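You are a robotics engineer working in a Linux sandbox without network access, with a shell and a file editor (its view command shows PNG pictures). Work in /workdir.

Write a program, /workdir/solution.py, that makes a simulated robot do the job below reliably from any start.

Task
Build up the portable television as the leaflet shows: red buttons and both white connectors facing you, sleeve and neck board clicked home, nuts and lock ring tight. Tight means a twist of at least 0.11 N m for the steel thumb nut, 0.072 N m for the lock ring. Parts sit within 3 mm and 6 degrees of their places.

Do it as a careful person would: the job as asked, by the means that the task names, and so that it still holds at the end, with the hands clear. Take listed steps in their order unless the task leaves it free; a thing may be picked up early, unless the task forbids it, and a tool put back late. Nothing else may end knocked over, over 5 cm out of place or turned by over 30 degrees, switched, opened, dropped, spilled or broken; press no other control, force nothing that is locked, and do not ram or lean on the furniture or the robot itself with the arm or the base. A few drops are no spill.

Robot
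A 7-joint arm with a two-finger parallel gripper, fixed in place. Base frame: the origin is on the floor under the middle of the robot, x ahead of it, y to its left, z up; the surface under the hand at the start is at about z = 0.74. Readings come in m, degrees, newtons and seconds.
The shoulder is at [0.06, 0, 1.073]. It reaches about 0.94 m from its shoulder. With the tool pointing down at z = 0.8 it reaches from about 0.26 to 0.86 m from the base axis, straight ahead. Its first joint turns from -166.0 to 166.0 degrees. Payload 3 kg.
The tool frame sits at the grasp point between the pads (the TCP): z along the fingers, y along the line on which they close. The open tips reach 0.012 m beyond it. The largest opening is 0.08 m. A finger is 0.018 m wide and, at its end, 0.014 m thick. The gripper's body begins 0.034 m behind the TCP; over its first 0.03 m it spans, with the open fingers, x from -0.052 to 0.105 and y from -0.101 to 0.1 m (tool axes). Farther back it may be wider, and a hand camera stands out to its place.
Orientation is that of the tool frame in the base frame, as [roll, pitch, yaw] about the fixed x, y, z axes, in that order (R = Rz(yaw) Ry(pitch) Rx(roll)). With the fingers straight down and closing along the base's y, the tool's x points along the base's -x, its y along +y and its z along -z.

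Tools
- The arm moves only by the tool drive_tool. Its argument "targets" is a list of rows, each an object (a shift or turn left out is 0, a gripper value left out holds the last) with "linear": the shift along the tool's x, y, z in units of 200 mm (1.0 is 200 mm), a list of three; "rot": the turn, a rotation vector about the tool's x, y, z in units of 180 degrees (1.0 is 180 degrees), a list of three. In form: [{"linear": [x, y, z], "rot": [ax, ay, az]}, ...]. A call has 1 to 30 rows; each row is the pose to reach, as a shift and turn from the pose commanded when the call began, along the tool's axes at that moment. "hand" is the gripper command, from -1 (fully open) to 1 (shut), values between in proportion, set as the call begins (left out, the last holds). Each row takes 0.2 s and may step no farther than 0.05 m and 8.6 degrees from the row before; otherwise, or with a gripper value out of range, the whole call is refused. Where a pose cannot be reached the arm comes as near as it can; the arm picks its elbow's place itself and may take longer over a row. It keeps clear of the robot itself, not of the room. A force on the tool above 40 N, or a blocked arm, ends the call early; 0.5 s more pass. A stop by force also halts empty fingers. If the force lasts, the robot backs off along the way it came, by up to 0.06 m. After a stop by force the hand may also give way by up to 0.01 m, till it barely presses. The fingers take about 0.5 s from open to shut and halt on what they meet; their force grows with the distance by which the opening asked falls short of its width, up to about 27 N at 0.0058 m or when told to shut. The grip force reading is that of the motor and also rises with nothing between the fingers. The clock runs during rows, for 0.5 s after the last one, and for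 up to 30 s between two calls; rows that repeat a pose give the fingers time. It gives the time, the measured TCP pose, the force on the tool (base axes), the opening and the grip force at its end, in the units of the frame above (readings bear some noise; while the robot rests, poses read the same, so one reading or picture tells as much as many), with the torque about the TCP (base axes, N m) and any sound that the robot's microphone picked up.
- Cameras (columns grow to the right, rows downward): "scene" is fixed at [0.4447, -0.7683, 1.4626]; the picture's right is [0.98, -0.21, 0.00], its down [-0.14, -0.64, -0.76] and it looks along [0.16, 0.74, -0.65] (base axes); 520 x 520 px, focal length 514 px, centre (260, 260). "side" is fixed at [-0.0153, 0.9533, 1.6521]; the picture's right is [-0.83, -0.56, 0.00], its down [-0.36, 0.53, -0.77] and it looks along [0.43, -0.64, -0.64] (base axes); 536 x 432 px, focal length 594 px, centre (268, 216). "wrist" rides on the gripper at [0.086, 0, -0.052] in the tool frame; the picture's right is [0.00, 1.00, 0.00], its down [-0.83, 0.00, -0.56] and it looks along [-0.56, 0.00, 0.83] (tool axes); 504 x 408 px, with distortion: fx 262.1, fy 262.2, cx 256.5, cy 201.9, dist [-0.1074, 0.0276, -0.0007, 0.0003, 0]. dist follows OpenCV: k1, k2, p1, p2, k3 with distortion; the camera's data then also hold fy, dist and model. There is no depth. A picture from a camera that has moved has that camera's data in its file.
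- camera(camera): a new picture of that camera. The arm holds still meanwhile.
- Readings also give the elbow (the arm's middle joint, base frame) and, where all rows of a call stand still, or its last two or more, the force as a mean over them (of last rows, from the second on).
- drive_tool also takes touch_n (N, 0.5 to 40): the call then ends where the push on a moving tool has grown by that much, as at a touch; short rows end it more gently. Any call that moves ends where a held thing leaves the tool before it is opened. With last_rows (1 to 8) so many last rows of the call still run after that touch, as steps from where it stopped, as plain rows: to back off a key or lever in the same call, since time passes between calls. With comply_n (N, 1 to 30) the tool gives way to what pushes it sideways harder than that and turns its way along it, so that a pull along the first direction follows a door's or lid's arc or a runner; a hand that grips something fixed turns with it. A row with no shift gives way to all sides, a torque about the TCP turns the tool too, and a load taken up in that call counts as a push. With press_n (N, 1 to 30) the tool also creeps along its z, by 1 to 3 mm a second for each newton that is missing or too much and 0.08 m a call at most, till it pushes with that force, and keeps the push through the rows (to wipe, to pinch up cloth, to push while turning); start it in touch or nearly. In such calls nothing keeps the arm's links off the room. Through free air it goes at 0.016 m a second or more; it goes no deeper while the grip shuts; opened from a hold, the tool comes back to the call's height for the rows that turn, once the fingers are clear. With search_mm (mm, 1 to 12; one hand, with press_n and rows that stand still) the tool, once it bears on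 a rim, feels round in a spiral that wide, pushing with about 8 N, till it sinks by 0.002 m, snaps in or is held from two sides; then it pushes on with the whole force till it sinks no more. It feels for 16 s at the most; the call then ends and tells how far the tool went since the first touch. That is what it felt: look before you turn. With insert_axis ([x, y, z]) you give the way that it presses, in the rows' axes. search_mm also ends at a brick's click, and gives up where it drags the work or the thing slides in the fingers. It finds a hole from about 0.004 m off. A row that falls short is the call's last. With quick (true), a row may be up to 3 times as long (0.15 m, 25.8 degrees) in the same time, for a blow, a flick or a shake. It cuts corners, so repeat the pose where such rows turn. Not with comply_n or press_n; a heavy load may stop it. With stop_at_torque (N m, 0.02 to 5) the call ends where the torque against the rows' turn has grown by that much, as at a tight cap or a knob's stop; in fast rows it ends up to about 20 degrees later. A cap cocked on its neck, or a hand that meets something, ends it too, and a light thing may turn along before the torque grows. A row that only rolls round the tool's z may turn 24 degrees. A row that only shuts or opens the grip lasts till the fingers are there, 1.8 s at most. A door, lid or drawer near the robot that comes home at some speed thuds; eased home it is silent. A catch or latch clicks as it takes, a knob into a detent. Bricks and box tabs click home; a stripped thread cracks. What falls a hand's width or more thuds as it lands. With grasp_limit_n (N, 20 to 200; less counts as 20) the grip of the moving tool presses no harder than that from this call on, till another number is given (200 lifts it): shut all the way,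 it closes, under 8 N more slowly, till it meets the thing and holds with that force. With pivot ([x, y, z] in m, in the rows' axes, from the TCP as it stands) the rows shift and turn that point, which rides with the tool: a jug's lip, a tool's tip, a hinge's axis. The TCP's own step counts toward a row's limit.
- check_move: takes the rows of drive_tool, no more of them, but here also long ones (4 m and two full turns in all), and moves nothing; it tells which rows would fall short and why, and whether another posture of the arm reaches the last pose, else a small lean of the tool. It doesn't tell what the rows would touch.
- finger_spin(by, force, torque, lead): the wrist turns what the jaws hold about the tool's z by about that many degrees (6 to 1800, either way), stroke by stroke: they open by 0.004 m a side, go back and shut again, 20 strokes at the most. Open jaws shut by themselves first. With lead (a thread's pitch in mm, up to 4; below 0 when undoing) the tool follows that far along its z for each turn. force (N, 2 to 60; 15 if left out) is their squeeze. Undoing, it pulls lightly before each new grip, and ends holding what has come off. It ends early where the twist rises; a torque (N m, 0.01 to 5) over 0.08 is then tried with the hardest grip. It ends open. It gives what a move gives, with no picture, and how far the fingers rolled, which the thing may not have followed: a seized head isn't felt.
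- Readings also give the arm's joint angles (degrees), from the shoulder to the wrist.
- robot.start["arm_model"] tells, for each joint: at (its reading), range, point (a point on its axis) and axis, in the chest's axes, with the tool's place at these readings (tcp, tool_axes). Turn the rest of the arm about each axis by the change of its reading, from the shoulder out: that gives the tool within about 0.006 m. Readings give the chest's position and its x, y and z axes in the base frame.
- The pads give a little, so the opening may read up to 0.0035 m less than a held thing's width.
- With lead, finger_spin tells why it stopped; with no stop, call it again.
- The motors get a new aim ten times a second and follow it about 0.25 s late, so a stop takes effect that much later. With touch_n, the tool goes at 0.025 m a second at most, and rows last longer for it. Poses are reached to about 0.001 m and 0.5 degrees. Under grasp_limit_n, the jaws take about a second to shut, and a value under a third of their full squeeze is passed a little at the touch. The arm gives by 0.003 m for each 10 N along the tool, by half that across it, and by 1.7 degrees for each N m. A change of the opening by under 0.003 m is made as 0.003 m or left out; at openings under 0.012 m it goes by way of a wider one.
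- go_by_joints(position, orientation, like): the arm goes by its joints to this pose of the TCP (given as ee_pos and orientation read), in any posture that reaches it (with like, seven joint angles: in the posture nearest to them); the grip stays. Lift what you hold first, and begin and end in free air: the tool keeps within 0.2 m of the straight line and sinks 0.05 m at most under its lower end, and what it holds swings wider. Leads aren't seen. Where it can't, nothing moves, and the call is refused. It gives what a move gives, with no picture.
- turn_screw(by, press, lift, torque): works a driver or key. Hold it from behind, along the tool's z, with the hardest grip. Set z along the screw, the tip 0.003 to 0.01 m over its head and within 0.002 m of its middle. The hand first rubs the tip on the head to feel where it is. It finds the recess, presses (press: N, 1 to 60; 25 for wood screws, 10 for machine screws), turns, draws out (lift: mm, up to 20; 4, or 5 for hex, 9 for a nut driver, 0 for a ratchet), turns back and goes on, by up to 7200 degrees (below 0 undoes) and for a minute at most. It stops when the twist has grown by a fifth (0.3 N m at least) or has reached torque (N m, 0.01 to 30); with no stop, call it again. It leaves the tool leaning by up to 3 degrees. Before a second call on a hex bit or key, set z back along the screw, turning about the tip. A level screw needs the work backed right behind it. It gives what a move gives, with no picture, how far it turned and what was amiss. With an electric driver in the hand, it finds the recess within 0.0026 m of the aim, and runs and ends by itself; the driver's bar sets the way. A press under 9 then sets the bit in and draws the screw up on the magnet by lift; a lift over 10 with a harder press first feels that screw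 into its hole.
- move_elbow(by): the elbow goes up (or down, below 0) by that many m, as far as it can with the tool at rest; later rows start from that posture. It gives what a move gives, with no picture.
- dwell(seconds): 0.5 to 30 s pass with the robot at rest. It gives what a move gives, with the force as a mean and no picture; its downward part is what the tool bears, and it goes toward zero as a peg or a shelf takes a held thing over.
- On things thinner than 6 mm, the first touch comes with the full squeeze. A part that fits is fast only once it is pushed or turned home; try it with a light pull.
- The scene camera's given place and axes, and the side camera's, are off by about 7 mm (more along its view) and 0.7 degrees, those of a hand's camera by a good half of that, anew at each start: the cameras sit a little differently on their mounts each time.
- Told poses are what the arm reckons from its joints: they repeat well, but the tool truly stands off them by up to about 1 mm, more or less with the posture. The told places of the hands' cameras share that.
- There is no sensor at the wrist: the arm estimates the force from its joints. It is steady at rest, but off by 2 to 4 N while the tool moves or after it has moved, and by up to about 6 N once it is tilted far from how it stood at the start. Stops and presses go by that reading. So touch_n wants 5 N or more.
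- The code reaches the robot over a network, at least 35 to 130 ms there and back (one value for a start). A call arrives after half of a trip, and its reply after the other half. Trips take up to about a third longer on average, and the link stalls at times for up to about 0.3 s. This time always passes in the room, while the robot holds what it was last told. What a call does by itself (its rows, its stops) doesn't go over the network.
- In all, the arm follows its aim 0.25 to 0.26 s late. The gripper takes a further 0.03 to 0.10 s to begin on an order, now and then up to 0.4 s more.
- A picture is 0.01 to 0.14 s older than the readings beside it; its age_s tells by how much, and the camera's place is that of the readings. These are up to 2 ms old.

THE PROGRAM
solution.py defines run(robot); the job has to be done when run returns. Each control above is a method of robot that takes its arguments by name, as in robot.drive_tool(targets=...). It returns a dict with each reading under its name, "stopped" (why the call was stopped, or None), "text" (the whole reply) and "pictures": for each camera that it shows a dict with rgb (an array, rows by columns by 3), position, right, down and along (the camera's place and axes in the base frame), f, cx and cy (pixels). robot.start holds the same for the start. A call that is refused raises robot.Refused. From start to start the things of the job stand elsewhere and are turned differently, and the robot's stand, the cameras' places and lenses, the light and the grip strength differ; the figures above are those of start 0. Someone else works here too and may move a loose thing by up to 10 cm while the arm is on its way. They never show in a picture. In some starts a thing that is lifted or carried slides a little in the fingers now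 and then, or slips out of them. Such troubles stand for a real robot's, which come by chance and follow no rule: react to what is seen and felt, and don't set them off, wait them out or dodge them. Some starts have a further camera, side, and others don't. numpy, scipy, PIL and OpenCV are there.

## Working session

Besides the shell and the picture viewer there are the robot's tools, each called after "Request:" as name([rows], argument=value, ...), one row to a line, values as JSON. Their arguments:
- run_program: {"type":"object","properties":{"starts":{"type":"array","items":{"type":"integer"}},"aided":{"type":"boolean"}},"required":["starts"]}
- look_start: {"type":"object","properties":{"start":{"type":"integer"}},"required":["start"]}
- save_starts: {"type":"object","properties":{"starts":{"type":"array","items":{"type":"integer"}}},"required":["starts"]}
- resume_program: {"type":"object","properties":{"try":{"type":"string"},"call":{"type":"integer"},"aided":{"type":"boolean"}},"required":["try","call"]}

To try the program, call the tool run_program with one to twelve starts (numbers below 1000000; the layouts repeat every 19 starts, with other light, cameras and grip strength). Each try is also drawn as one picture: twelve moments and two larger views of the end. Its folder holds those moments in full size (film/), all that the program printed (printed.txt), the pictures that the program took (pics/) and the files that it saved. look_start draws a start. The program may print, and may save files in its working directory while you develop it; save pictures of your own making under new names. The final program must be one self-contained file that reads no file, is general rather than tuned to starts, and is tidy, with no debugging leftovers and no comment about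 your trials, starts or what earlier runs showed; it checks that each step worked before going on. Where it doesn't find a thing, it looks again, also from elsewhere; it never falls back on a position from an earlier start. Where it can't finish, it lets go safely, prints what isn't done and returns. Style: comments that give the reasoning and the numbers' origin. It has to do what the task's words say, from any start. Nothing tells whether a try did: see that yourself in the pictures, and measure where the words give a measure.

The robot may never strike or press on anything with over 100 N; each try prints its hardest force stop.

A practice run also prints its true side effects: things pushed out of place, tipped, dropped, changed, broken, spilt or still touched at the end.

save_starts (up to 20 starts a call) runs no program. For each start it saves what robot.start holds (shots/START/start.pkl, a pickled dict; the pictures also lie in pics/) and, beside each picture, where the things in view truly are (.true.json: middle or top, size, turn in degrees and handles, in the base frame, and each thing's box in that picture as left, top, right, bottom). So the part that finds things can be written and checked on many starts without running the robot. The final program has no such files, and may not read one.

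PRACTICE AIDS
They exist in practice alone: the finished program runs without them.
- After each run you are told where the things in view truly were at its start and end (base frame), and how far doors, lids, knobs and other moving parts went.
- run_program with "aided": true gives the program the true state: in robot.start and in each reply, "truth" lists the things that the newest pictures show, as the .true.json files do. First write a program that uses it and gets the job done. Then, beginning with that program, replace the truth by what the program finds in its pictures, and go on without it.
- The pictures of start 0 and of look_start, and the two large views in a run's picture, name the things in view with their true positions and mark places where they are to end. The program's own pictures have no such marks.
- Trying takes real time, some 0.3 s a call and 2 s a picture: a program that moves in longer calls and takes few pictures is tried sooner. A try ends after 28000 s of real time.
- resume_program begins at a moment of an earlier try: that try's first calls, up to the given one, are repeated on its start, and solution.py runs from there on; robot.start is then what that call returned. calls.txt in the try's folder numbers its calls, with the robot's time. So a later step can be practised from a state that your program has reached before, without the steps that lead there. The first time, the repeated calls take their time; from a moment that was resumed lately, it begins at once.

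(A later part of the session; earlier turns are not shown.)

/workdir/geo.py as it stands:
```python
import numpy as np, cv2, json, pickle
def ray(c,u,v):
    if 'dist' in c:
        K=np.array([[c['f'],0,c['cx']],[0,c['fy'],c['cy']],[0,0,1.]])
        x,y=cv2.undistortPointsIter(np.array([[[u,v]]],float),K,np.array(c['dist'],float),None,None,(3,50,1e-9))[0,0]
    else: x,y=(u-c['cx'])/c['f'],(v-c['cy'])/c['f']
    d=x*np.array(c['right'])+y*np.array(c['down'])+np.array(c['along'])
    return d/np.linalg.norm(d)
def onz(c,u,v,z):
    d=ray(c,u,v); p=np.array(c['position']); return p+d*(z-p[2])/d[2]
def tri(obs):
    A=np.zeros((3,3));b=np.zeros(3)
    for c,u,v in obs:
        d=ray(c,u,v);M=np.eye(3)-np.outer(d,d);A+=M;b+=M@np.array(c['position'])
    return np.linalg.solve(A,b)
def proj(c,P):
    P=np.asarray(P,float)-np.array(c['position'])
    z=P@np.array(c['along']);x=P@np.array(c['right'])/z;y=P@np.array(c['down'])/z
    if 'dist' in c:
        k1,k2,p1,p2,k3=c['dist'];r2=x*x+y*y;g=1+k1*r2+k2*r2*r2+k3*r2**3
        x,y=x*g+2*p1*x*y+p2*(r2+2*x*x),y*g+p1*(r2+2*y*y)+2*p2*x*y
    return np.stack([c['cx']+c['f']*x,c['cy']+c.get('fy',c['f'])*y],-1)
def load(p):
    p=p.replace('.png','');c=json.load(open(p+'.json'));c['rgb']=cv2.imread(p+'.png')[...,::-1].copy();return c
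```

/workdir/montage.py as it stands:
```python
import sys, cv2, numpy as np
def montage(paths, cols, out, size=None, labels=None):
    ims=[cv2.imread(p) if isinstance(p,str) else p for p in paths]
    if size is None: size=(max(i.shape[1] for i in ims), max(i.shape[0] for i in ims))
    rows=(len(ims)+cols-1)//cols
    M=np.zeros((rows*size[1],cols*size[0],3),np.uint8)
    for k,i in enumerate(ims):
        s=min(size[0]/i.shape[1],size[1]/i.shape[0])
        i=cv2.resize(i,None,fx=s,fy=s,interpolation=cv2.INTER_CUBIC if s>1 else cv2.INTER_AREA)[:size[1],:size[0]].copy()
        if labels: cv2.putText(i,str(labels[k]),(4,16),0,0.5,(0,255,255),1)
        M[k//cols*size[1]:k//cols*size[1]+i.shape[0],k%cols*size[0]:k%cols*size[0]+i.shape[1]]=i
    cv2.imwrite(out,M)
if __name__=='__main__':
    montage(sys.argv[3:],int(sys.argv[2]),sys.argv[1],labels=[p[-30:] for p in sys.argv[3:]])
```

Request:
run_program(starts=[0])

```text
start 0: the program ran to its end; ended at 15 s after 19 calls; force stops 0; side effects: none; picture: runs/003_start0/film.png
truly, at the start (base frame, m): oval speaker middle [0.758, 0.3, 0.754], turned -81.0 degrees; button board middle [0.711, -0.22, 0.768], turned -90.0 degrees; degaussing loop middle [0.551, 0.368, 0.744], turned 49.0 degrees; deflection yoke middle [0.737, 0.441, 0.766], turned 73.0 degrees; yoke clamp middle [0.773, -0.203, 0.745], turned -97.0 degrees; purity ring middle [0.635, -0.26, 0.761], turned -90.0 degrees; purity ring middle [0.555, -0.19, 0.761], turned -90.0 degrees; four-pole ring middle [0.555, -0.33, 0.761], turned -90.0 degrees; four-pole ring middle [0.635, -0.19, 0.761], turned -90.0 degrees; six-pole ring middle [0.555, -0.26, 0.761], turned -90.0 degrees; six-pole ring middle [0.635, -0.33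, 0.761], turned -90.0 degrees; steel thumb nut middle [0.757, 0.03, 0.748], turned 20.0 degrees; steel thumb nut middle [0.754, 0.179, 0.748], turned 60.0 degrees; magnet sleeve middle [0.763, -0.267, 0.755], turned 172.0 degrees; lock ring middle [0.559, -0.402, 0.745], turned -115.0 degrees; neck board middle [0.868, 0.206, 0.751], turned -75.0 degrees
truly, at the end (base frame, m): oval speaker middle [0.758, 0.3, 0.754], turned -81.0 degrees; button board middle [0.711, -0.22, 0.768], turned -90.0 degrees; degaussing loop middle [0.551, 0.368, 0.744], turned 49.0 degrees; deflection yoke middle [0.737, 0.441, 0.766], turned 73.0 degrees; yoke clamp middle [0.773, -0.203, 0.745], turned -97.0 degrees; purity ring middle [0.635, -0.26, 0.761], turned -90.0 degrees; purity ring middle [0.555, -0.19, 0.761], turned -90.0 degrees; four-pole ring middle [0.555, -0.33, 0.761], turned -90.0 degrees; four-pole ring middle [0.635, -0.19, 0.761], turned -90.0 degrees; six-pole ring middle [0.555, -0.26, 0.761], turned -90.0 degrees; six-pole ring middle [0.635, -0.33, 0.761], turned -90.0 degrees; steel thumb nut middle [0.757, 0.03, 0.748], turned 20.0 degrees; steel thumb nut middle [0.754, 0.179, 0.748], turned 60.0 degrees; magnet sleeve middle [0.763, -0.267, 0.755], turned 172.0 degrees; lock ring middle [0.559, -0.402, 0.745], turned -115.0 degrees; neck board middle [0.868, 0.206, 0.751], turned -75.0 degrees
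e: 0.0
joint angles: [-10.4, 63.3, -16.9, 28.1, 21.6, 70.8, -19.3]
elbow: [0.3681, -0.081, 1.1449]
joints allow a turn about the tool's z of: [0.0, 0.0]
chest position: [0.0001, -0.0001, 1.0732]
chest axes: [[1.0, -0.0001, 0.0], [0.0001, 1.0, 0.0], [0.0, 0.0, 1.0]]
time: 9.1
ee_pos: [0.889, -0.2093, 1.0559]
orientation: [179.9, 20.0, 180.0]
wrist_force: [-0.9, 1.3, 0.3]
torque: [-0.27, 0.06, 0.05]
opening: 0.08
grip_force: 0.0
joint angles: [-10.2, 62.9, -17.0, 28.8, 21.7, 70.4, -19.5]
elbow: [0.368, -0.0799, 1.147]
out of reach, approached as far as the arm can: row 1 (row 1: the arm is stretched; short by 0.03 m and 0.0 degrees)
joints allow a turn about the tool's z of: [140.0, -190.0]
chest position: [0.0001, -0.0, 1.0732]
chest axes: [[1.0, 0.0, 0.0], [0.0, 1.0, 0.0], [0.0, 0.0, 1.0]]
time: 10.5
ee_pos: [0.8501, -0.2092, 0.95]
orientation: [179.9, 10.2, -179.8]
wrist_force: [-0.7, 0.3, -1.4]
torque: [0.0, -0.05, 0.08]
opening: 0.08
grip_force: 0.1
joint angles: [-4.0, 56.7, -21.6, 53.9, 23.3, 62.9, -24.1]
elbow: [0.3628, -0.0521, 1.1818]
joints allow a turn about the tool's z of: [150.0, -200.0]
chest position: [0.0001, -0.0, 1.0732]
chest axes: [[1.0, 0.0, 0.0], [0.0, 1.0, 0.0], [0.0, 0.0, 1.0]]
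time: 12.3
ee_pos: [0.8496, -0.1203, 0.9497]
orientation: [179.9, 10.2, -179.8]
wrist_force: [-0.8, 0.0, 0.2]
torque: [-0.1, -0.1, -0.06]
opening: 0.08
grip_force: 0.1
joint angles: [4.5, 50.8, -21.6, 64.7, 21.5, 57.9, -18.4]
elbow: [0.3552, -0.0069, 1.2128]
joints allow a turn about the tool's z of: [140.0, -210.0]
chest position: [0.0001, -0.0, 1.0732]
chest axes: [[1.0, 0.0, 0.0], [0.0, 1.0, 0.0], [0.0, 0.0, 1.0]]
time: 13.6
ee_pos: [0.85, -0.03, 0.9502]
orientation: [180.0, 10.2, -179.8]
wrist_force: [0.3, -1.9, -0.7]
torque: [-0.01, -0.06, -0.03]
opening: 0.08
grip_force: 0.1
joint angles: [11.7, 48.4, -21.2, 69.0, 19.4, 55.6, -11.3]
elbow: [0.3471, 0.029, 1.225]
joints allow a turn about the tool's z of: [140.0, -220.0]
chest position: [0.0001, 0.0001, 1.0732]
chest axes: [[1.0, 0.0001, 0.0], [-0.0001, 1.0, 0.0], [0.0, 0.0, 1.0]]
time: 14.7
ee_pos: [0.8496, 0.0604, 0.9499]
orientation: [180.0, 10.1, -179.8]
wrist_force: [0.0, -0.5, -0.6]
torque: [-0.08, -0.01, -0.14]
opening: 0.08
grip_force: 0.1
joint angles: [19.1, 49.1, -22.5, 68.2, 19.3, 56.0, -4.3]
elbow: [0.3431, 0.0651, 1.2221]
joints allow a turn about the tool's z of: [130.0, -220.0]
chest position: [0.0001, 0.0001, 1.0732]
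chest axes: [[1.0, 0.0002, 0.0], [-0.0002, 1.0, 0.0], [0.0, 0.0, 1.0]]
```

```bash
cd /workdir; ls runs/003_start0 runs/003_start0/pics; head -c 1800 runs/003_start0/printed.txt; cat runs/003_start0/calls.txt | cut -c1-200
```

```text
runs/003_start0:
calls.txt
film
film.png
pics
printed.txt
solution.py

runs/003_start0/pics:
000_scene.json
000_scene.png
000_side.json
000_side.png
000_wrist.json
000_wrist.png
003_wrist.json
003_wrist.png
006_wrist.json
006_wrist.png
008_wrist.json
008_wrist.png
010_wrist.json
010_wrist.png
012_wrist.json
012_wrist.png
014_wrist.json
014_wrist.png
017_wrist.json
017_wrist.png
019_wrist.json
019_wrist.png
021_wrist.json
021_wrist.png
time: 2.3
ee_pos: [0.5001, -0.1602, 1.0993]
orientation: [179.9, 0.0, 180.0]
wrist_force: [-0.9, -0.4, -0.2]
torque: [0.09, -0.03, -0.07]
opening: 0.08
grip_force: 0.0
joint angles: [8.3, -16.6, -26.3, 130.5, -8.0, 64.7, -13.6]
elbow: [0.0459, -0.0391, 1.3971]
joints allow a turn about the tool's z of: [140.0, -230.0]
chest position: [0.0001, -0.0, 1.0732]
chest axes: [[1.0, -0.0001, 0.0], [0.0001, 1.0, 0.0], [0.0, 0.0, 1.0]]
['stopped', 'text', 'time', 'ee_pos', 'orientation', 'wrist_force', 'torque', 'opening', 'grip_force', 'joint angles', 'elbow', "joints allow a turn about the tool's z of", 'chest position', 'chest axes', 'pictures'] []
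time: 4.0
ee_pos: [0.7556, -0.1593, 1.0892]
orientation: [179.8, 20.0, 180.0]
wrist_force: [-1.4, -0.2, 0.3]
torque: [-0.25, 0.05, -0.01]
opening: 0.08
grip_force: 0.0
joint angles: [9.2, 20.7, -26.2, 96.1, 19.2, 47.0, -24.9]
elbow: [0.2452, -0.0071, 1.342]
joints allow a turn about the tool's z of: [160.0, -190.0]
chest position: [-0.0, -0.0001, 1.0732]
chest axes: [[1.0, 0.0, 0.0001], [0.0, 1.0, 0.0001], [-0.0001, -0.0001, 1.0]]
time: 5.6
ee_pos: [0.8911, -0.0293, 1.057]
orientation: [-180.0, 20.0, 179.9]
wrist_force: [-0.8, 0.3, 0.0]
torque: [-0.21, 0.03, -0.07]
opening: 0.08
grip_force: 0.1
joint angles: [9.7, 48.1, -21.1, 56.8, 19.2, 57.8, -9.4]
elbow: [0.3471, 0.019, 1.2269]
joints allow a turn about the tool's z of: [130.0, -210.0]
chest position: [-0.0, -0.0, 1.0732]
chest axes: [[1.0, 0.0, 0.0001], [0.0, 1.0, 0.0], [-0.0001, 0.0, 1.0]]
time: 6.6
ee_pos: [0.891, -0.1192, 1.0568]
orientation: [179.7, 20.2, -180.0]
wrist_force: [-0.4, 0.6, -1.6]
torque: [-0.27, 0.06, -0.16]
opening: 0.08
grip_force: 0.1
joint angles: [1.2, 50.8, -19.3, 51.5, 21.0, 60.3, -16.2]
elbow: [0.355, -0.0211, 1.2121]
joints allow a turn about the tool'1 2.3 s drive_tool
2 4.0 s drive_tool
3 4.1 s camera
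4 5.6 s drive_tool
5 5.7 s camera
6 6.6 s drive_tool
7 6.7 s camera
8 8.1 s drive_tool
9 8.2 s camera
10 9.1 s drive_tool
11 9.2 s camera
12 10.5 s drive_tool
13 10.6 s camera
14 12.3 s drive_tool
15 12.3 s camera
16 13.6 s drive_tool
17 13.7 s camera
18 14.7 s drive_tool
19 14.8 s camera
```

```bash
cd /workdir; cat > rect.py <<'E'
from geo import *
import glob,sys
o=np.array([0.9646,0.047,1.0207]); ex=np.array([0,-1.,0]); ey=np.array([0.821,0,0.74])-np.array([0.9646,0,1.0207]); H=np.linalg.norm(ey); ey/=H
s=0.00028
u,v=np.meshgrid(np.arange(-0.01,0.435,s),np.arange(-0.01,H+0.015,s))
P=o+u[...,None]*ex+v[...,None]*ey
for f in sorted(glob.glob('runs/003_start0/pics/*wrist.png'))[1:]:
    c=load(f); q=proj(c,P).astype(np.float32)
    im=cv2.remap(c['rgb'][...,::-1],q[...,0],q[...,1],cv2.INTER_CUBIC)
    cv2.imwrite('tmp/leaf_'+f[-13:],im)
E
python3 rect.py; ls tmp
```

```text
leaf_003_wrist.png
leaf_006_wrist.png
leaf_008_wrist.png
leaf_010_wrist.png
leaf_012_wrist.png
leaf_014_wrist.png
leaf_017_wrist.png
leaf_019_wrist.png
leaf_021_wrist.png
m1.png
m2.png
```

View /workdir/tmp/leaf_003_wrist.png

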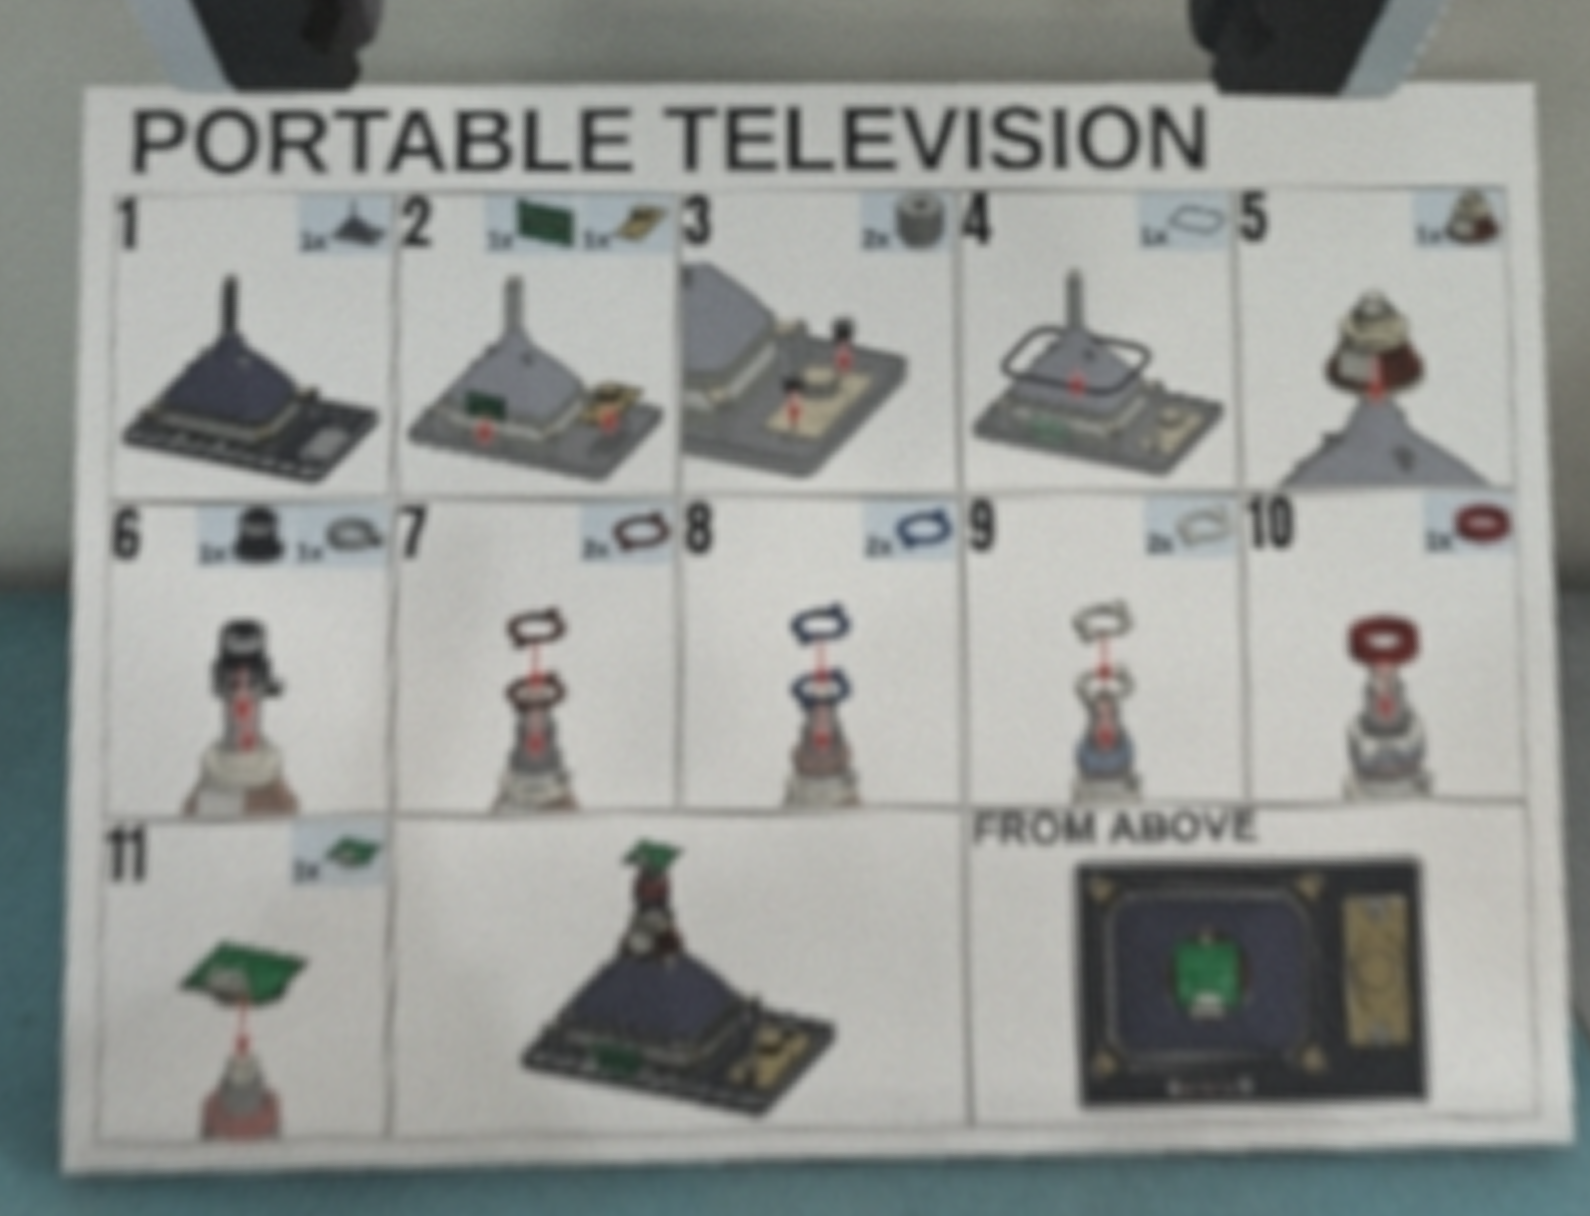

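```bash
cd /workdir; python3 -c "
import cv2,numpy as np
L=lambda n:cv2.imread(f'tmp/leaf_{n:03d}_wrist.png')
top=np.hstack([L(6)[170:520,90:690],L(8)[170:520,690:970],L(10)[170:520,970:1560]])
mid=np.hstack([L(19)[480:1180,90:690],L(17)[480:1180,690:970],L(14)[480:1180,970:1560]])
cv2.imwrite('tmp/l.png',np.vstack([top,mid]))
"
```

```text
(no output)
```

View /workdir/tmp/l.png

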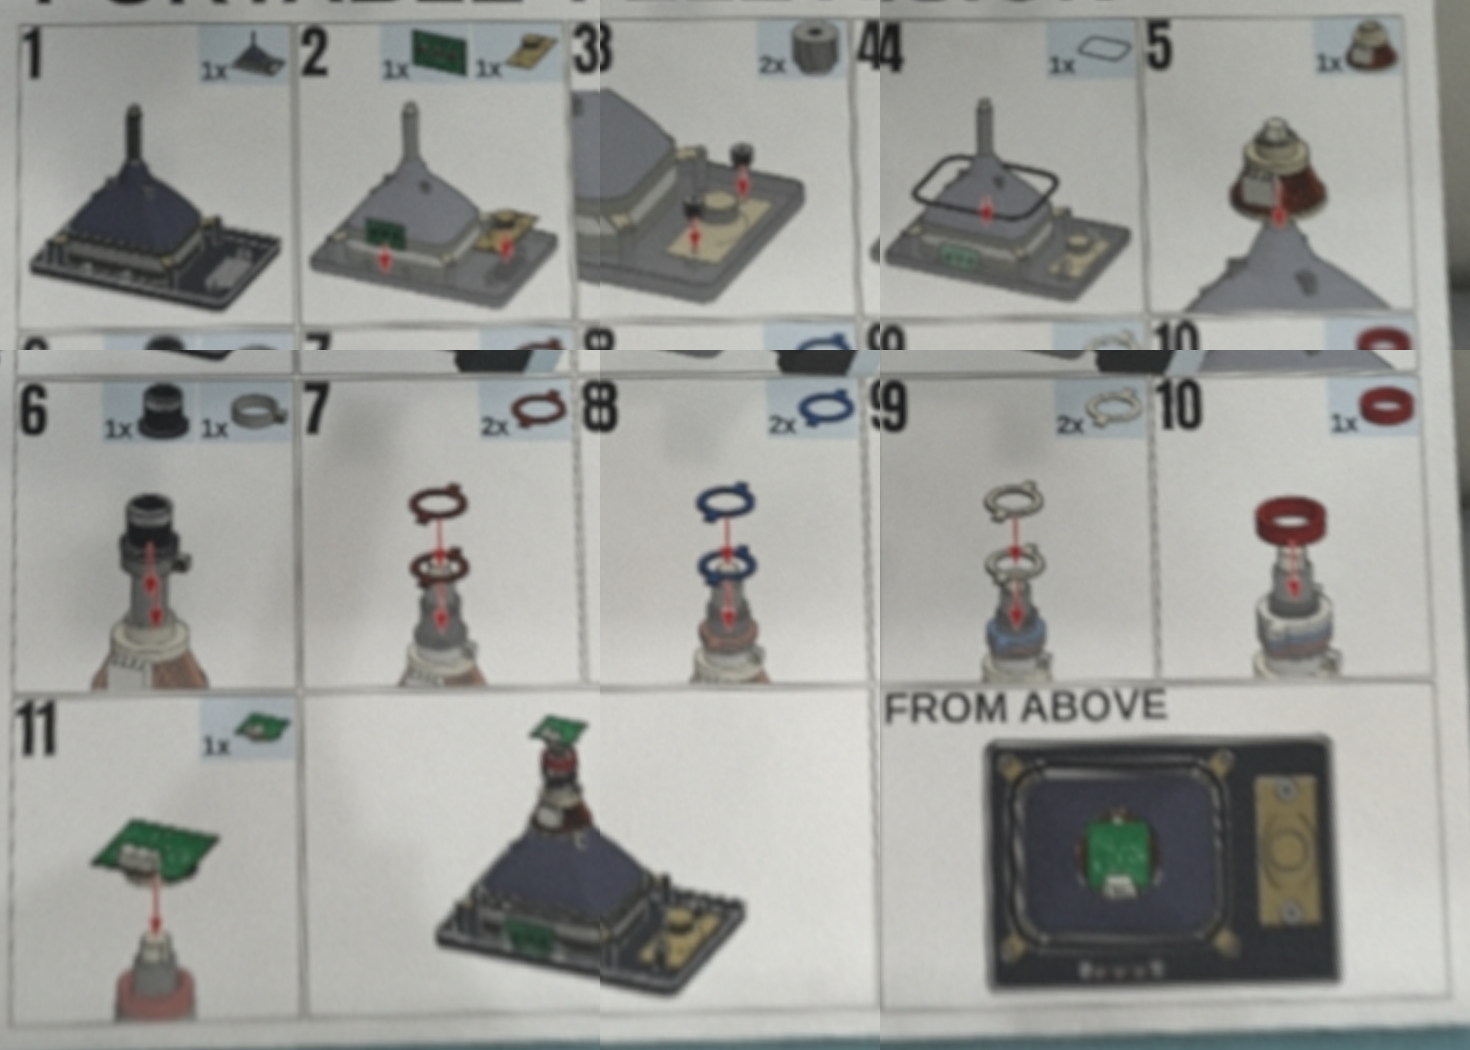

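```bash
cd /workdir; python3 montage.py tmp/m1.png 4 shots/{1,2,3,4,5,6,7,8,9,10,11,12,13,14,15,16}/pics/000_wrist.png
```

```text
(no output)
```

View /workdir/tmp/m1.png

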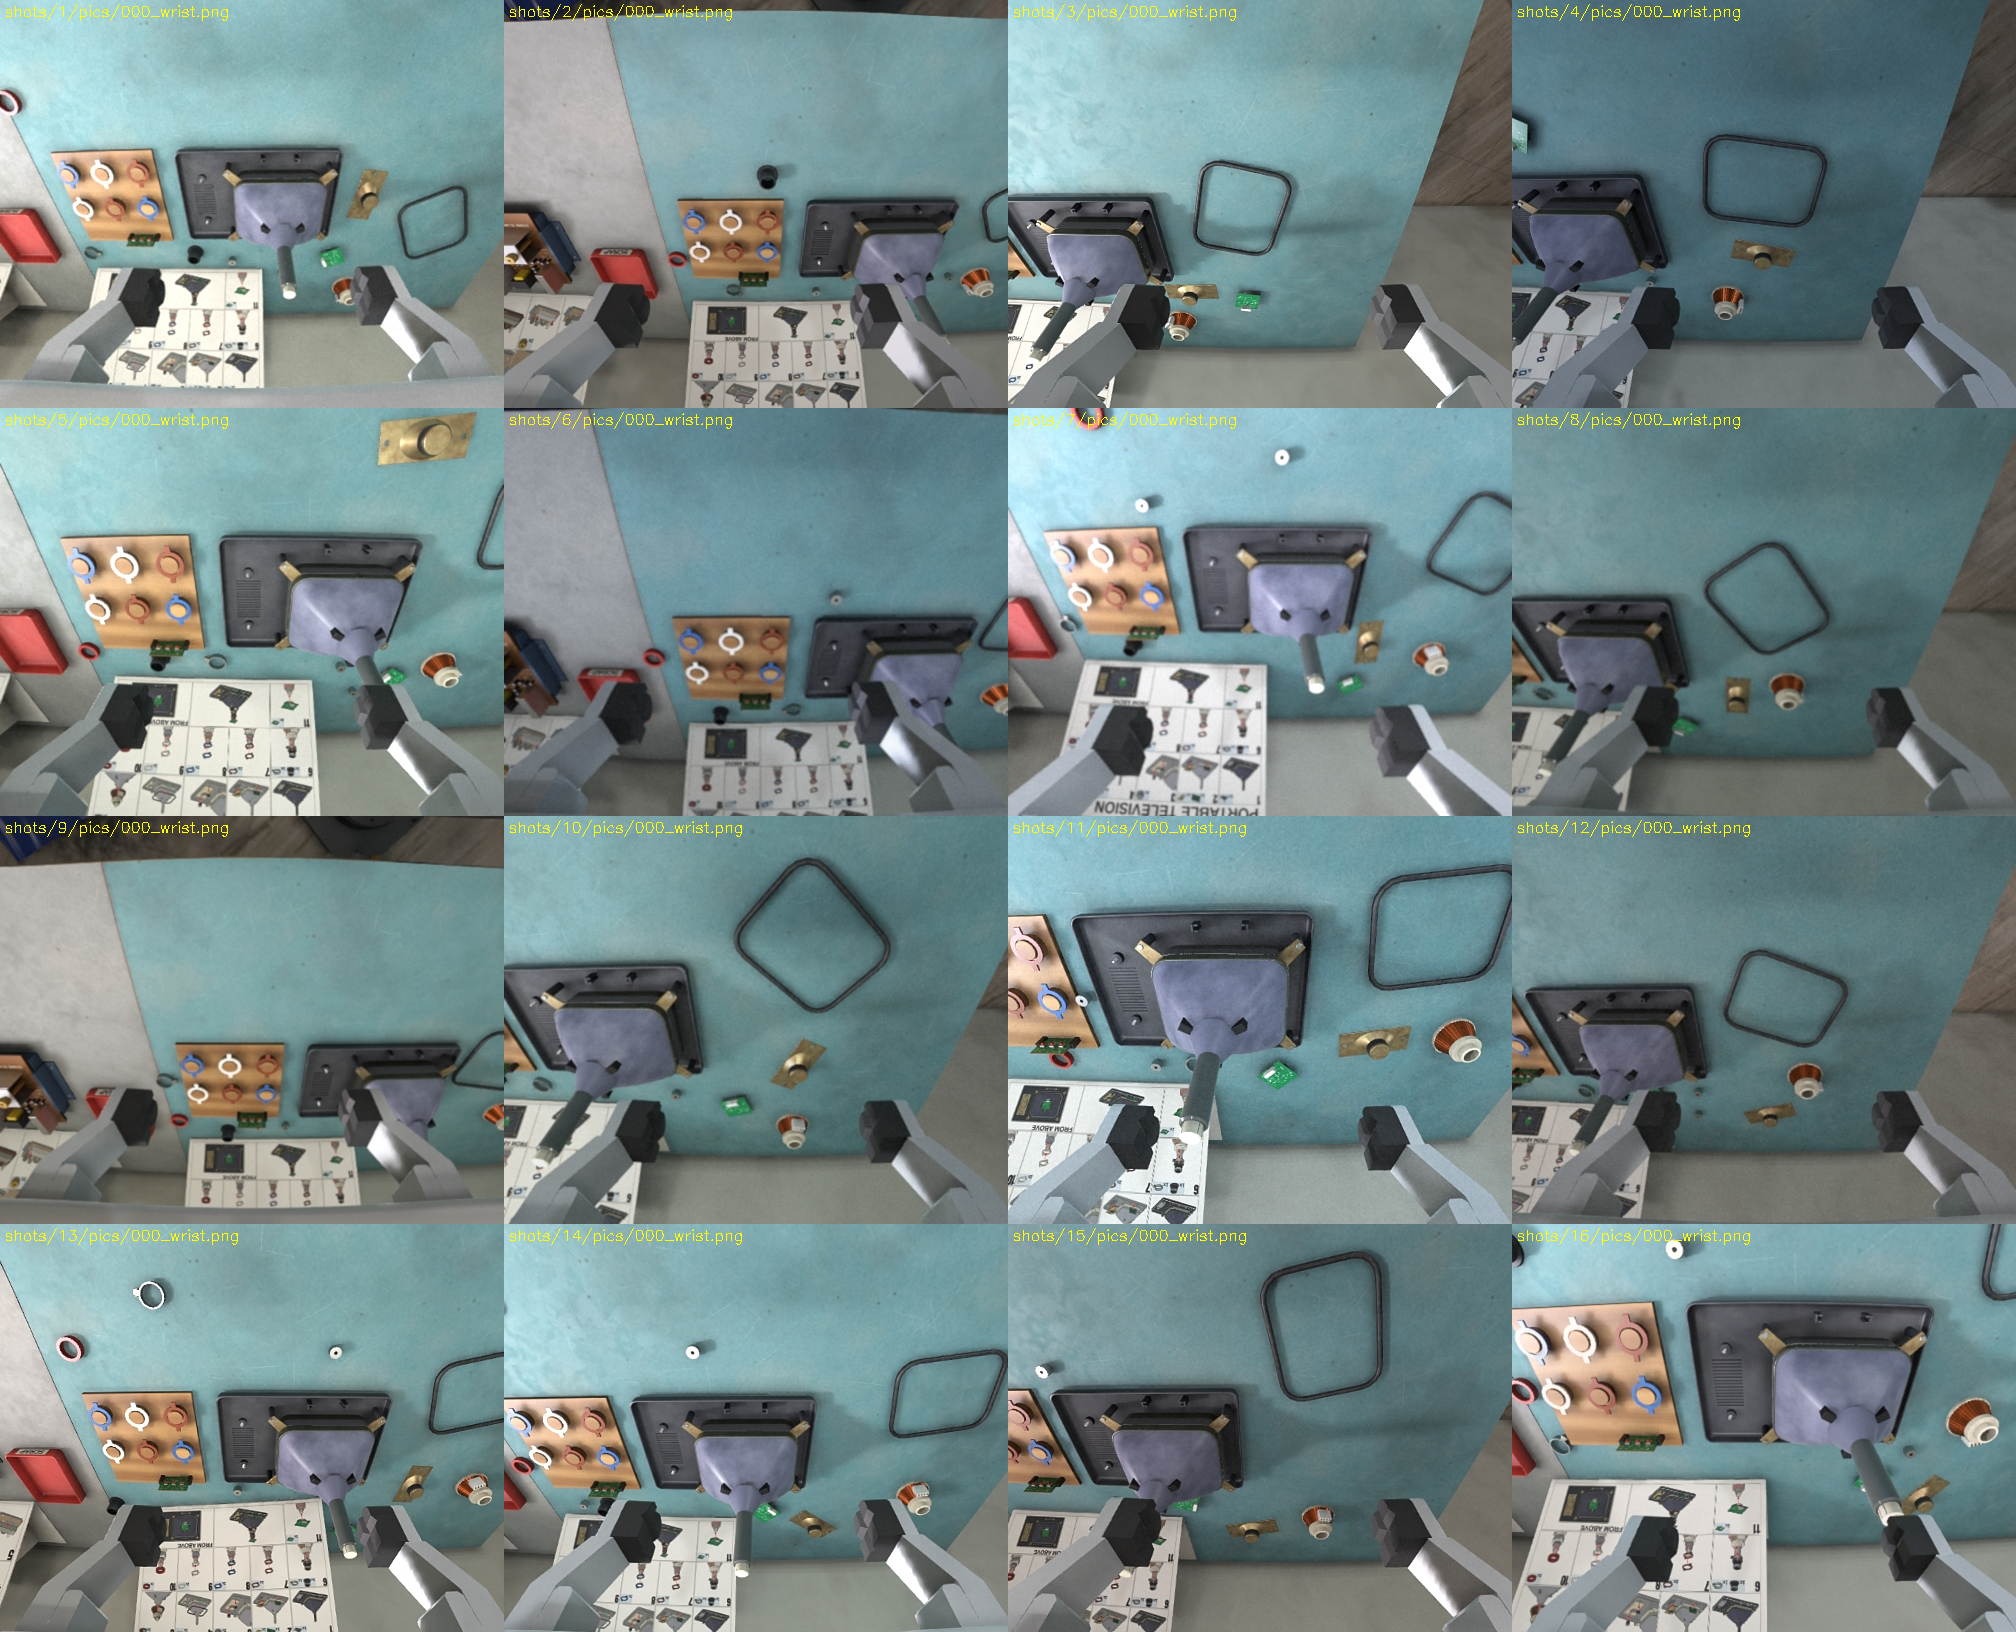

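```bash
cd /workdir; python3 -c "
import pickle,numpy as np
from scipy.spatial.transform import Rotation as Rot
np.set_printoptions(precision=4,suppress=True)
for s in range(19):
    st=pickle.load(open(f'shots/{s}/start.pkl','rb'));w=st['pictures']['wrist']
    R=Rot.from_euler('xyz',st['orientation'],degrees=True).as_matrix()
    al=R.T@w['along']
    print(s,R.T@(w['position']-st['ee_pos']),al,round(np.degrees(np.arctan2(-al[0],al[2])),1),R.T@w['right'],w['f'],w['cx'],w['cy'],w['rgb'].mean((0,1)).round())
"
```

```text
0 [ 0.087  -0.0002 -0.0523] [-0.562   0.0014  0.8271] 34.2 [ 0.0011  1.     -0.001 ] 262.1 256.5 201.9 [109. 129. 131.]
1 [ 0.0861  0.0003 -0.0519] [-0.5635 -0.0014  0.8261] 34.3 [-0.0005  1.      0.0014] 262.1 256.5 201.9 [145. 164. 161.]
2 [ 0.086  -0.0003 -0.052 ] [-0.562   0.0013  0.8271] 34.2 [ 0.0007  1.     -0.001 ] 262.1 256.5 201.9 [122. 133. 132.]
3 [ 0.0859  0.0003 -0.0518] [-0.5628 -0.0003  0.8266] 34.2 [0.0005 1.     0.0007] 262.1 256.5 201.9 [121. 144. 144.]
4 [ 0.087   0.0002 -0.0524] [-0.5619 -0.0008  0.8272] 34.2 [-0.      1.      0.0009] 262.1 256.5 201.9 [ 78.  96. 103.]
5 [ 0.0862  0.     -0.0521] [-0.5619  0.0009  0.8272] 34.2 [ 0.0001  1.     -0.001 ] 262.1 256.5 201.9 [140. 156. 152.]
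6 [ 0.0863  0.0004 -0.052 ] [-0.5631 -0.0007  0.8264] 34.3 [0.0003 1.     0.001 ] 262.1 256.5 201.9 [104. 121. 126.]
7 [ 0.0867 -0.0003 -0.0524] [-0.5637  0.0014  0.8261] 34.3 [ 0.0013  1.     -0.0008] 262.1 256.5 201.9 [140. 158. 163.]
8 [ 0.0861  0.0001 -0.052 ] [-0.5629  0.0002  0.8266] 34.3 [-0.0003  1.     -0.0005] 262.1 256.5 201.9 [ 88. 107. 108.]
9 [ 0.086  -0.0001 -0.0522] [-0.5599  0.0013  0.8286] 34.0 [ 0.0006  1.     -0.0012] 262.1 256.5 201.9 [117. 128. 124.]
10 [ 0.0865  0.0005 -0.0524] [-0.5608 -0.001   0.828 ] 34.1 [-0.0014  1.      0.0002] 262.1 256.5 201.9 [102. 124. 124.]
11 [ 0.0862 -0.0006 -0.0523] [-0.5621  0.0019  0.8271] 34.2 [ 0.0005  1.     -0.0019] 262.1 256.5 201.9 [120. 143. 148.]
12 [ 0.0862  0.0007 -0.0521] [-0.5613 -0.0001  0.8277] 34.1 [0.0016 1.     0.0011] 262.1 256.5 201.9 [ 94. 110. 111.]
13 [ 0.0867 -0.0002 -0.0521] [-0.5621 -0.      0.8271] 34.2 [-0.001   1.     -0.0007] 262.1 256.5 201.9 [134. 148. 145.]
14 [ 0.0861  0.0003 -0.0525] [-0.5638 -0.0004  0.8259] 34.3 [-0.0012  1.     -0.0002] 262.1 256.5 201.9 [126. 148. 148.]
15 [ 0.0862  0.0001 -0.052 ] [-0.5621 -0.0009  0.827 ] 34.2 [-0.0011  1.      0.0003] 262.1 256.5 201.9 [100. 115. 115.]
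16 [ 0.0863  0.0007 -0.0522] [-0.5606  0.0009  0.8282] 34.1 [ 0.001   1.     -0.0004] 262.1 256.5 201.9 [128. 140. 140.]
17 [ 0.0868 -0.0001 -0.052 ] [-0.563   0.0005  0.8264] 34.3 [-0.0004  1.     -0.0008] 262.1 256.5 201.9 [ 96. 105.  99.]
18 [ 0.0866  0.0004 -0.0521] [-0.5621  0.0002  0.8271] 34.2 [0.0008 1.     0.0003] 262.1 256.5 201.9 [103. 116. 115.]
```

```bash
cd /workdir; cat > lib0.py <<'E'
import numpy as np, cv2, time
from scipy.spatial.transform import Rotation as Rot
def Rz(a): return Rot.from_euler('z',a,degrees=True).as_matrix()
def Ry(a): return Rot.from_euler('y',a,degrees=True).as_matrix()
def Rx(a): return Rot.from_euler('x',a,degrees=True).as_matrix()
DOWN=np.diag([-1.,1,-1])
CAM=np.array([0.086,0,-0.052]); 
class Arm:
    def __init__(s,robot):
        s.r=robot; s.take(robot.start); s.sync()
    def take(s,o):
        s.o=o
        s.mp=np.array(o['ee_pos']); s.mR=Rot.from_euler('xyz',o['orientation'],degrees=True).as_matrix()
        return o
    def sync(s): s.p=s.mp.copy(); s.R=s.mR.copy()
    def go(s,p=None,R=None,step=0.045,astep=8.0,hold=0,**kw):
        p=s.p.copy() if p is None else np.array(p,float); R=s.R.copy() if R is None else R
        while True:
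            d=s.R.T@(p-s.p); rv=Rot.from_matrix(s.R.T@R).as_rotvec()
            n=max(1,int(np.ceil(max(np.linalg.norm(d)/step,np.degrees(np.linalg.norm(rv))/astep))))
            m=min(n,30-hold)
            rows=[{'linear':list(d*k/n/0.2),'rot':list(rv*k/n/np.pi)} for k in range(1,m+1)]
            rows+=[rows[-1]]*hold
            o=s.take(s.r.drive_tool(targets=rows,**kw))
            if o['stopped'] or 'out of reach' in o['text']:
                print('STOP',p,o['text'])
                s.sync(); return o
            s.p=s.p+s.R@d*m/n; s.R=s.R@Rot.from_rotvec(rv*m/n).as_matrix()
            if m==n: return o
    def grip(s,w,rows=1,**kw):
        return s.take(s.r.drive_tool(targets=[{'linear':[0,0,0],'rot':[0,0,0]}]*rows,hand=float(1-2*w/0.08),**kw))
    def pic(s,name='wrist',tag=''):
        o=s.r.camera(camera=name)
        print('PIC',tag,name,o.get('ee_pos'),o.get('orientation'),o.get('joint angles'),np.round(s.p,4))
        return o['pictures'][name]
    def look(s,target,dist,yaw=0,pitch=0,off=0,tag=''):
        R=Rz(yaw)@Ry(-pitch)@DOWN
        a=np.radians(34.2+off)
        along=R@np.array([-np.sin(a),0,np.cos(a)])
        s.go(np.array(target)-along*dist-R@CAM,R,hold=1)
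        return s.pic(tag=tag)
E
cat > solution.py <<'E'
exec(open('/workdir/lib0.py').read())
def run(robot):
    a=Arm(robot)
    a.go([0.5,-0.1,1.10])
    C=[0.62,-0.33,0.75]
    for yaw,pitch,d in [(0,0,0.40),(0,-30,0.36),(60,-15,0.38),(120,-15,0.38),(0,10,0.42),(-60,-15,0.38),(-110,-10,0.40)]:
        a.look(C,d,yaw,pitch,-5,'cal')
    a.look(C,0.4,0,0,-5,'cal')
    # set from above and sides
    a.look([0.62,-0.10,0.80],0.30,0,-34,0,'set top')
    a.look([0.62,-0.10,0.965],0.125,0,-34,0,'neck top')
    a.look([0.62,-0.10,0.955],0.13,0,0,5,'neck')
    a.look([0.62,-0.10,0.95],0.14,0,40,5,'neck side')
    a.go([0.45,-0.10,1.0],DOWN)
    a.look([0.535,-0.10,0.76],0.15,0,0,0,'slot')
    a.look([0.535,-0.10,0.76],0.2,0,15,0,'slot')
    a.go([0.47,-0.22,0.95],DOWN)
    a.look([0.60,-0.23,0.76],0.16,0,0,0,'studs')
    a.look([0.555,-0.41,0.76],0.14,0,0,0,'rings')
    a.look([0.71,-0.37,0.77],0.13,0,0,0,'bboard')
    a.look([0.71,-0.37,0.77],0.14,-60,0,0,'bboard')
    a.look([0.63,-0.54,0.755],0.125,0,0,0,'sleeve')
    a.look([0.63,-0.54,0.755],0.135,-40,-25,0,'sleeve')
    a.go([0.5,-0.3,1.08],DOWN)
    a.go([0.55,0.16,1.08],DOWN)
    a.look([0.72,0.16,0.755],0.15,30,0,0,'speaker')
    a.look([0.71,0.29,0.77],0.14,0,0,0,'yoke')
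    a.look([0.71,0.29,0.77],0.14,90,0,0,'yoke')
    a.look([0.71,0.29,0.77],0.15,0,-30,0,'yoke')
    a.look([0.54,0.2,0.745],0.2,0,-30,0,'loop')
E
```

```text
(no output)
```

Request:
run_program(starts=[11])

```text
start 11: the program ran to its end; ended at 69 s after 55 calls; force stops 0; side effects: none; picture: runs/004_start11/film.png
truly, at the start (base frame, m): oval speaker middle [0.723, 0.158, 0.754], turned -171.0 degrees; button board middle [0.711, -0.37, 0.768], turned -90.0 degrees; degaussing loop middle [0.54, 0.203, 0.744], turned 99.0 degrees; deflection yoke middle [0.711, 0.295, 0.766], turned 142.0 degrees; yoke clamp middle [0.772, -0.141, 0.745], turned 47.0 degrees; purity ring middle [0.635, -0.41, 0.761], turned -90.0 degrees; purity ring middle [0.555, -0.34, 0.761], turned -90.0 degrees; four-pole ring middle [0.555, -0.48, 0.761], turned -90.0 degrees; four-pole ring middle [0.635, -0.34, 0.761], turned -90.0 degrees; six-pole ring middle [0.555, -0.41, 0.761], turned -90.0 degrees; six-pole ring middle [0.635, -0.48, 0.761], turned -90.0 degrees; steel thumb nut middle [0.637, -0.297, 0.748], turned 34.0 degrees; steel thumb nut middle [0.77, -0.213, 0.748], turned -143.0 degrees; magnet sleeve middle [0.626, -0.538, 0.755], turned 9.0 degrees; lock ring middle [0.763, -0.395, 0.745], turned -57.0 degrees; neck board middle [0.79, -0.002, 0.751], turned -43.0 degrees
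truly, at the end (base frame, m): oval speaker middle [0.723, 0.158, 0.754], turned -171.0 degrees; button board middle [0.711, -0.37, 0.768], turned -90.0 degrees; degaussing loop middle [0.54, 0.203, 0.744], turned 99.0 degrees; deflection yoke middle [0.711, 0.295, 0.766], turned 142.0 degrees; yoke clamp middle [0.772, -0.141, 0.745], turned 47.0 degrees; purity ring middle [0.635, -0.41, 0.761], turned -90.0 degrees; purity ring middle [0.555, -0.34, 0.761], turned -90.0 degrees; four-pole ring middle [0.555, -0.48, 0.761], turned -90.0 degrees; four-pole ring middle [0.635, -0.34, 0.761], turned -90.0 degrees; six-pole ring middle [0.555, -0.41, 0.761], turned -90.0 degrees; six-pole ring middle [0.635, -0.48, 0.761], turned -90.0 degrees; steel thumb nut middle [0.637, -0.297, 0.748], turned 34.0 degrees; steel thumb nut middle [0.77, -0.213, 0.748], turned -143.0 degrees; magnet sleeve middle [0.626, -0.538, 0.755], turned 9.0 degrees; lock ring middle [0.763, -0.395, 0.745], turned -57.0 degrees; neck board middle [0.79, -0.002, 0.751], turned -43.0 degrees
None None [ 0.6661 -0.3301  1.024 ]
PIC cal wrist None None None [ 0.6082 -0.3504  1.0459]
PIC cal wrist None None None [ 0.6318 -0.3504  1.0459]
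PIC cal wrist None None None [ 0.4483 -0.33    1.0392]
PIC cal wrist None None None [ 0.6082 -0.3096  1.0459]
PIC cal wrist None None None [ 0.6391 -0.2775  1.0616]
PIC cal wrist None None None [ 0.5109 -0.33    1.0472]
PIC set top wrist None None None [ 0.6612 -0.1     1.0088]
PIC neck top wrist None None None [ 0.6618 -0.1     0.9988]
PIC neck wrist None None None [ 0.6238 -0.1     1.0037]
PIC neck side wrist None None None [ 0.5818 -0.1     0.9917]
PIC slot wrist None None None [ 0.5367 -0.1     0.8321]
PIC slot wrist None None None [ 0.4801 -0.1     0.8627]
PIC studs wrist None None None [ 0.5961 -0.23    0.8403]
PIC rings wrist None None None [ 0.5623 -0.41    0.8238]
PIC bboard wrist None None None [ 0.7229 -0.37    0.8255]
PIC bboard wrist None None None [ 0.7137 -0.3763  0.8338]
PIC sleeve wrist None None None [ 0.6457 -0.54    0.8064]
STOP [ 0.65633842 -0.56210055  0.80479022] time: 51.6
ee_pos: [0.6457, -0.5412, 0.8057]
orientation: [179.4, -2.2, 176.5]
wrist_force: [0.3, 1.2, -3.9]
torque: [-0.02, -0.01, -0.01]
opening: 0.0801
grip_force: 0.0
joint angles: [-44.5, 80.0, 7.1, 26.8, -8.2, 75.5, -37.4]
elbow: [0.2987, -0.2211, 1.0469]
out of reach, approached as far as the arm can: row 1 (row 1: the arm is stretched; short by 0.002 m and 4.0 degrees)
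joints allow a turn about the tool's z of: [160.0, -170.0]
chest position: [0.0002, -0.0001, 1.0731]
chest axes: [[1.0, 0.0, 0.0], [0.0, 1.0, 0.0], [0.0, 0.0, 1.0]]
PIC sleeve wrist None None None [ 0.6457 -0.5412  0.8057]
PIC speaker wrist None None None [0.7215 0.1608 0.8271]
PIC yoke wrist None None None [0.7173 0.29   0.8338]
PIC yoke wrist None None None [0.71   0.2973 0.8338]
STOP [0.74749246 0.29       0.83156385] time: 67.1
ee_pos: [0.7305, 0.2926, 0.8344]
orientation: [173.7, -19.0, -145.2]
wrist_force: [-1.5, 1.4, -2.0]
torque: [-0.15, -0.08, 0.17]
opening: 0.0801
grip_force: 0.1
joint angles: [16.0, 77.4, 24.9, 27.7, -21.0, 97.0, -6.3]
elbow: [0.3631, 0.1229, 1.069]
out of reach, approached as far as the arm can: row 8 (row 8: the arm is stretched; short by 0.002 m and 3.0 degrees)
joints allow a turn about the tool's z of: [130.0, -200.0]
chest position: [0.0002, -0.0001, 1.0731]
chest axes: [[1.0, 0.0, 0.0], [0.0, 1.0, 0.0], [0.0, 0.0, 1.0]]
PIC yoke wrist None None None [0.7305 0.2926 0.8344]
PIC loop wrist None None None [0.5738 0.2    0.8564]
```

```bash
cd /workdir; ls runs/004_start11/pics/*wrist.png | tr '\n' ' '; python3 -c "
from montage import *
import glob
f=sorted(glob.glob('runs/004_start11/pics/*wrist.png'))
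montage(f[9:15],2,'tmp/m1.png',(1008,816),[p[-13:] for p in f[9:15]])
montage(f[15:21],2,'tmp/m2.png',(1008,816),[p[-13:] for p in f[15:21]])
montage(f[21:27],2,'tmp/m3.png',(1008,816),[p[-13:] for p in f[21:27]])
"
```

```text
runs/004_start11/pics/000_wrist.png runs/004_start11/pics/003_wrist.png runs/004_start11/pics/006_wrist.png runs/004_start11/pics/008_wrist.png runs/004_start11/pics/011_wrist.png runs/004_start11/pics/013_wrist.png runs/004_start11/pics/016_wrist.png runs/004_start11/pics/018_wrist.png runs/004_start11/pics/021_wrist.png runs/004_start11/pics/023_wrist.png runs/004_start11/pics/025_wrist.png runs/004_start11/pics/028_wrist.png runs/004_start11/pics/030_wrist.png runs/004_start11/pics/034_wrist.png runs/004_start11/pics/036_wrist.png runs/004_start11/pics/040_wrist.png runs/004_start11/pics/042_wrist.png runs/004_start11/pics/044_wrist.png runs/004_start11/pics/047_wrist.png runs/004_start11/pics/049_wrist.png runs/004_start11/pics/051_wrist.png runs/004_start11/pics/057_wrist.png runs/004_start11/pics/059_wrist.png runs/004_start11/pics/061_wrist.png runs/004_start11/pics/064_wrist.png runs/004_start11/pics/066_wrist.png 
```

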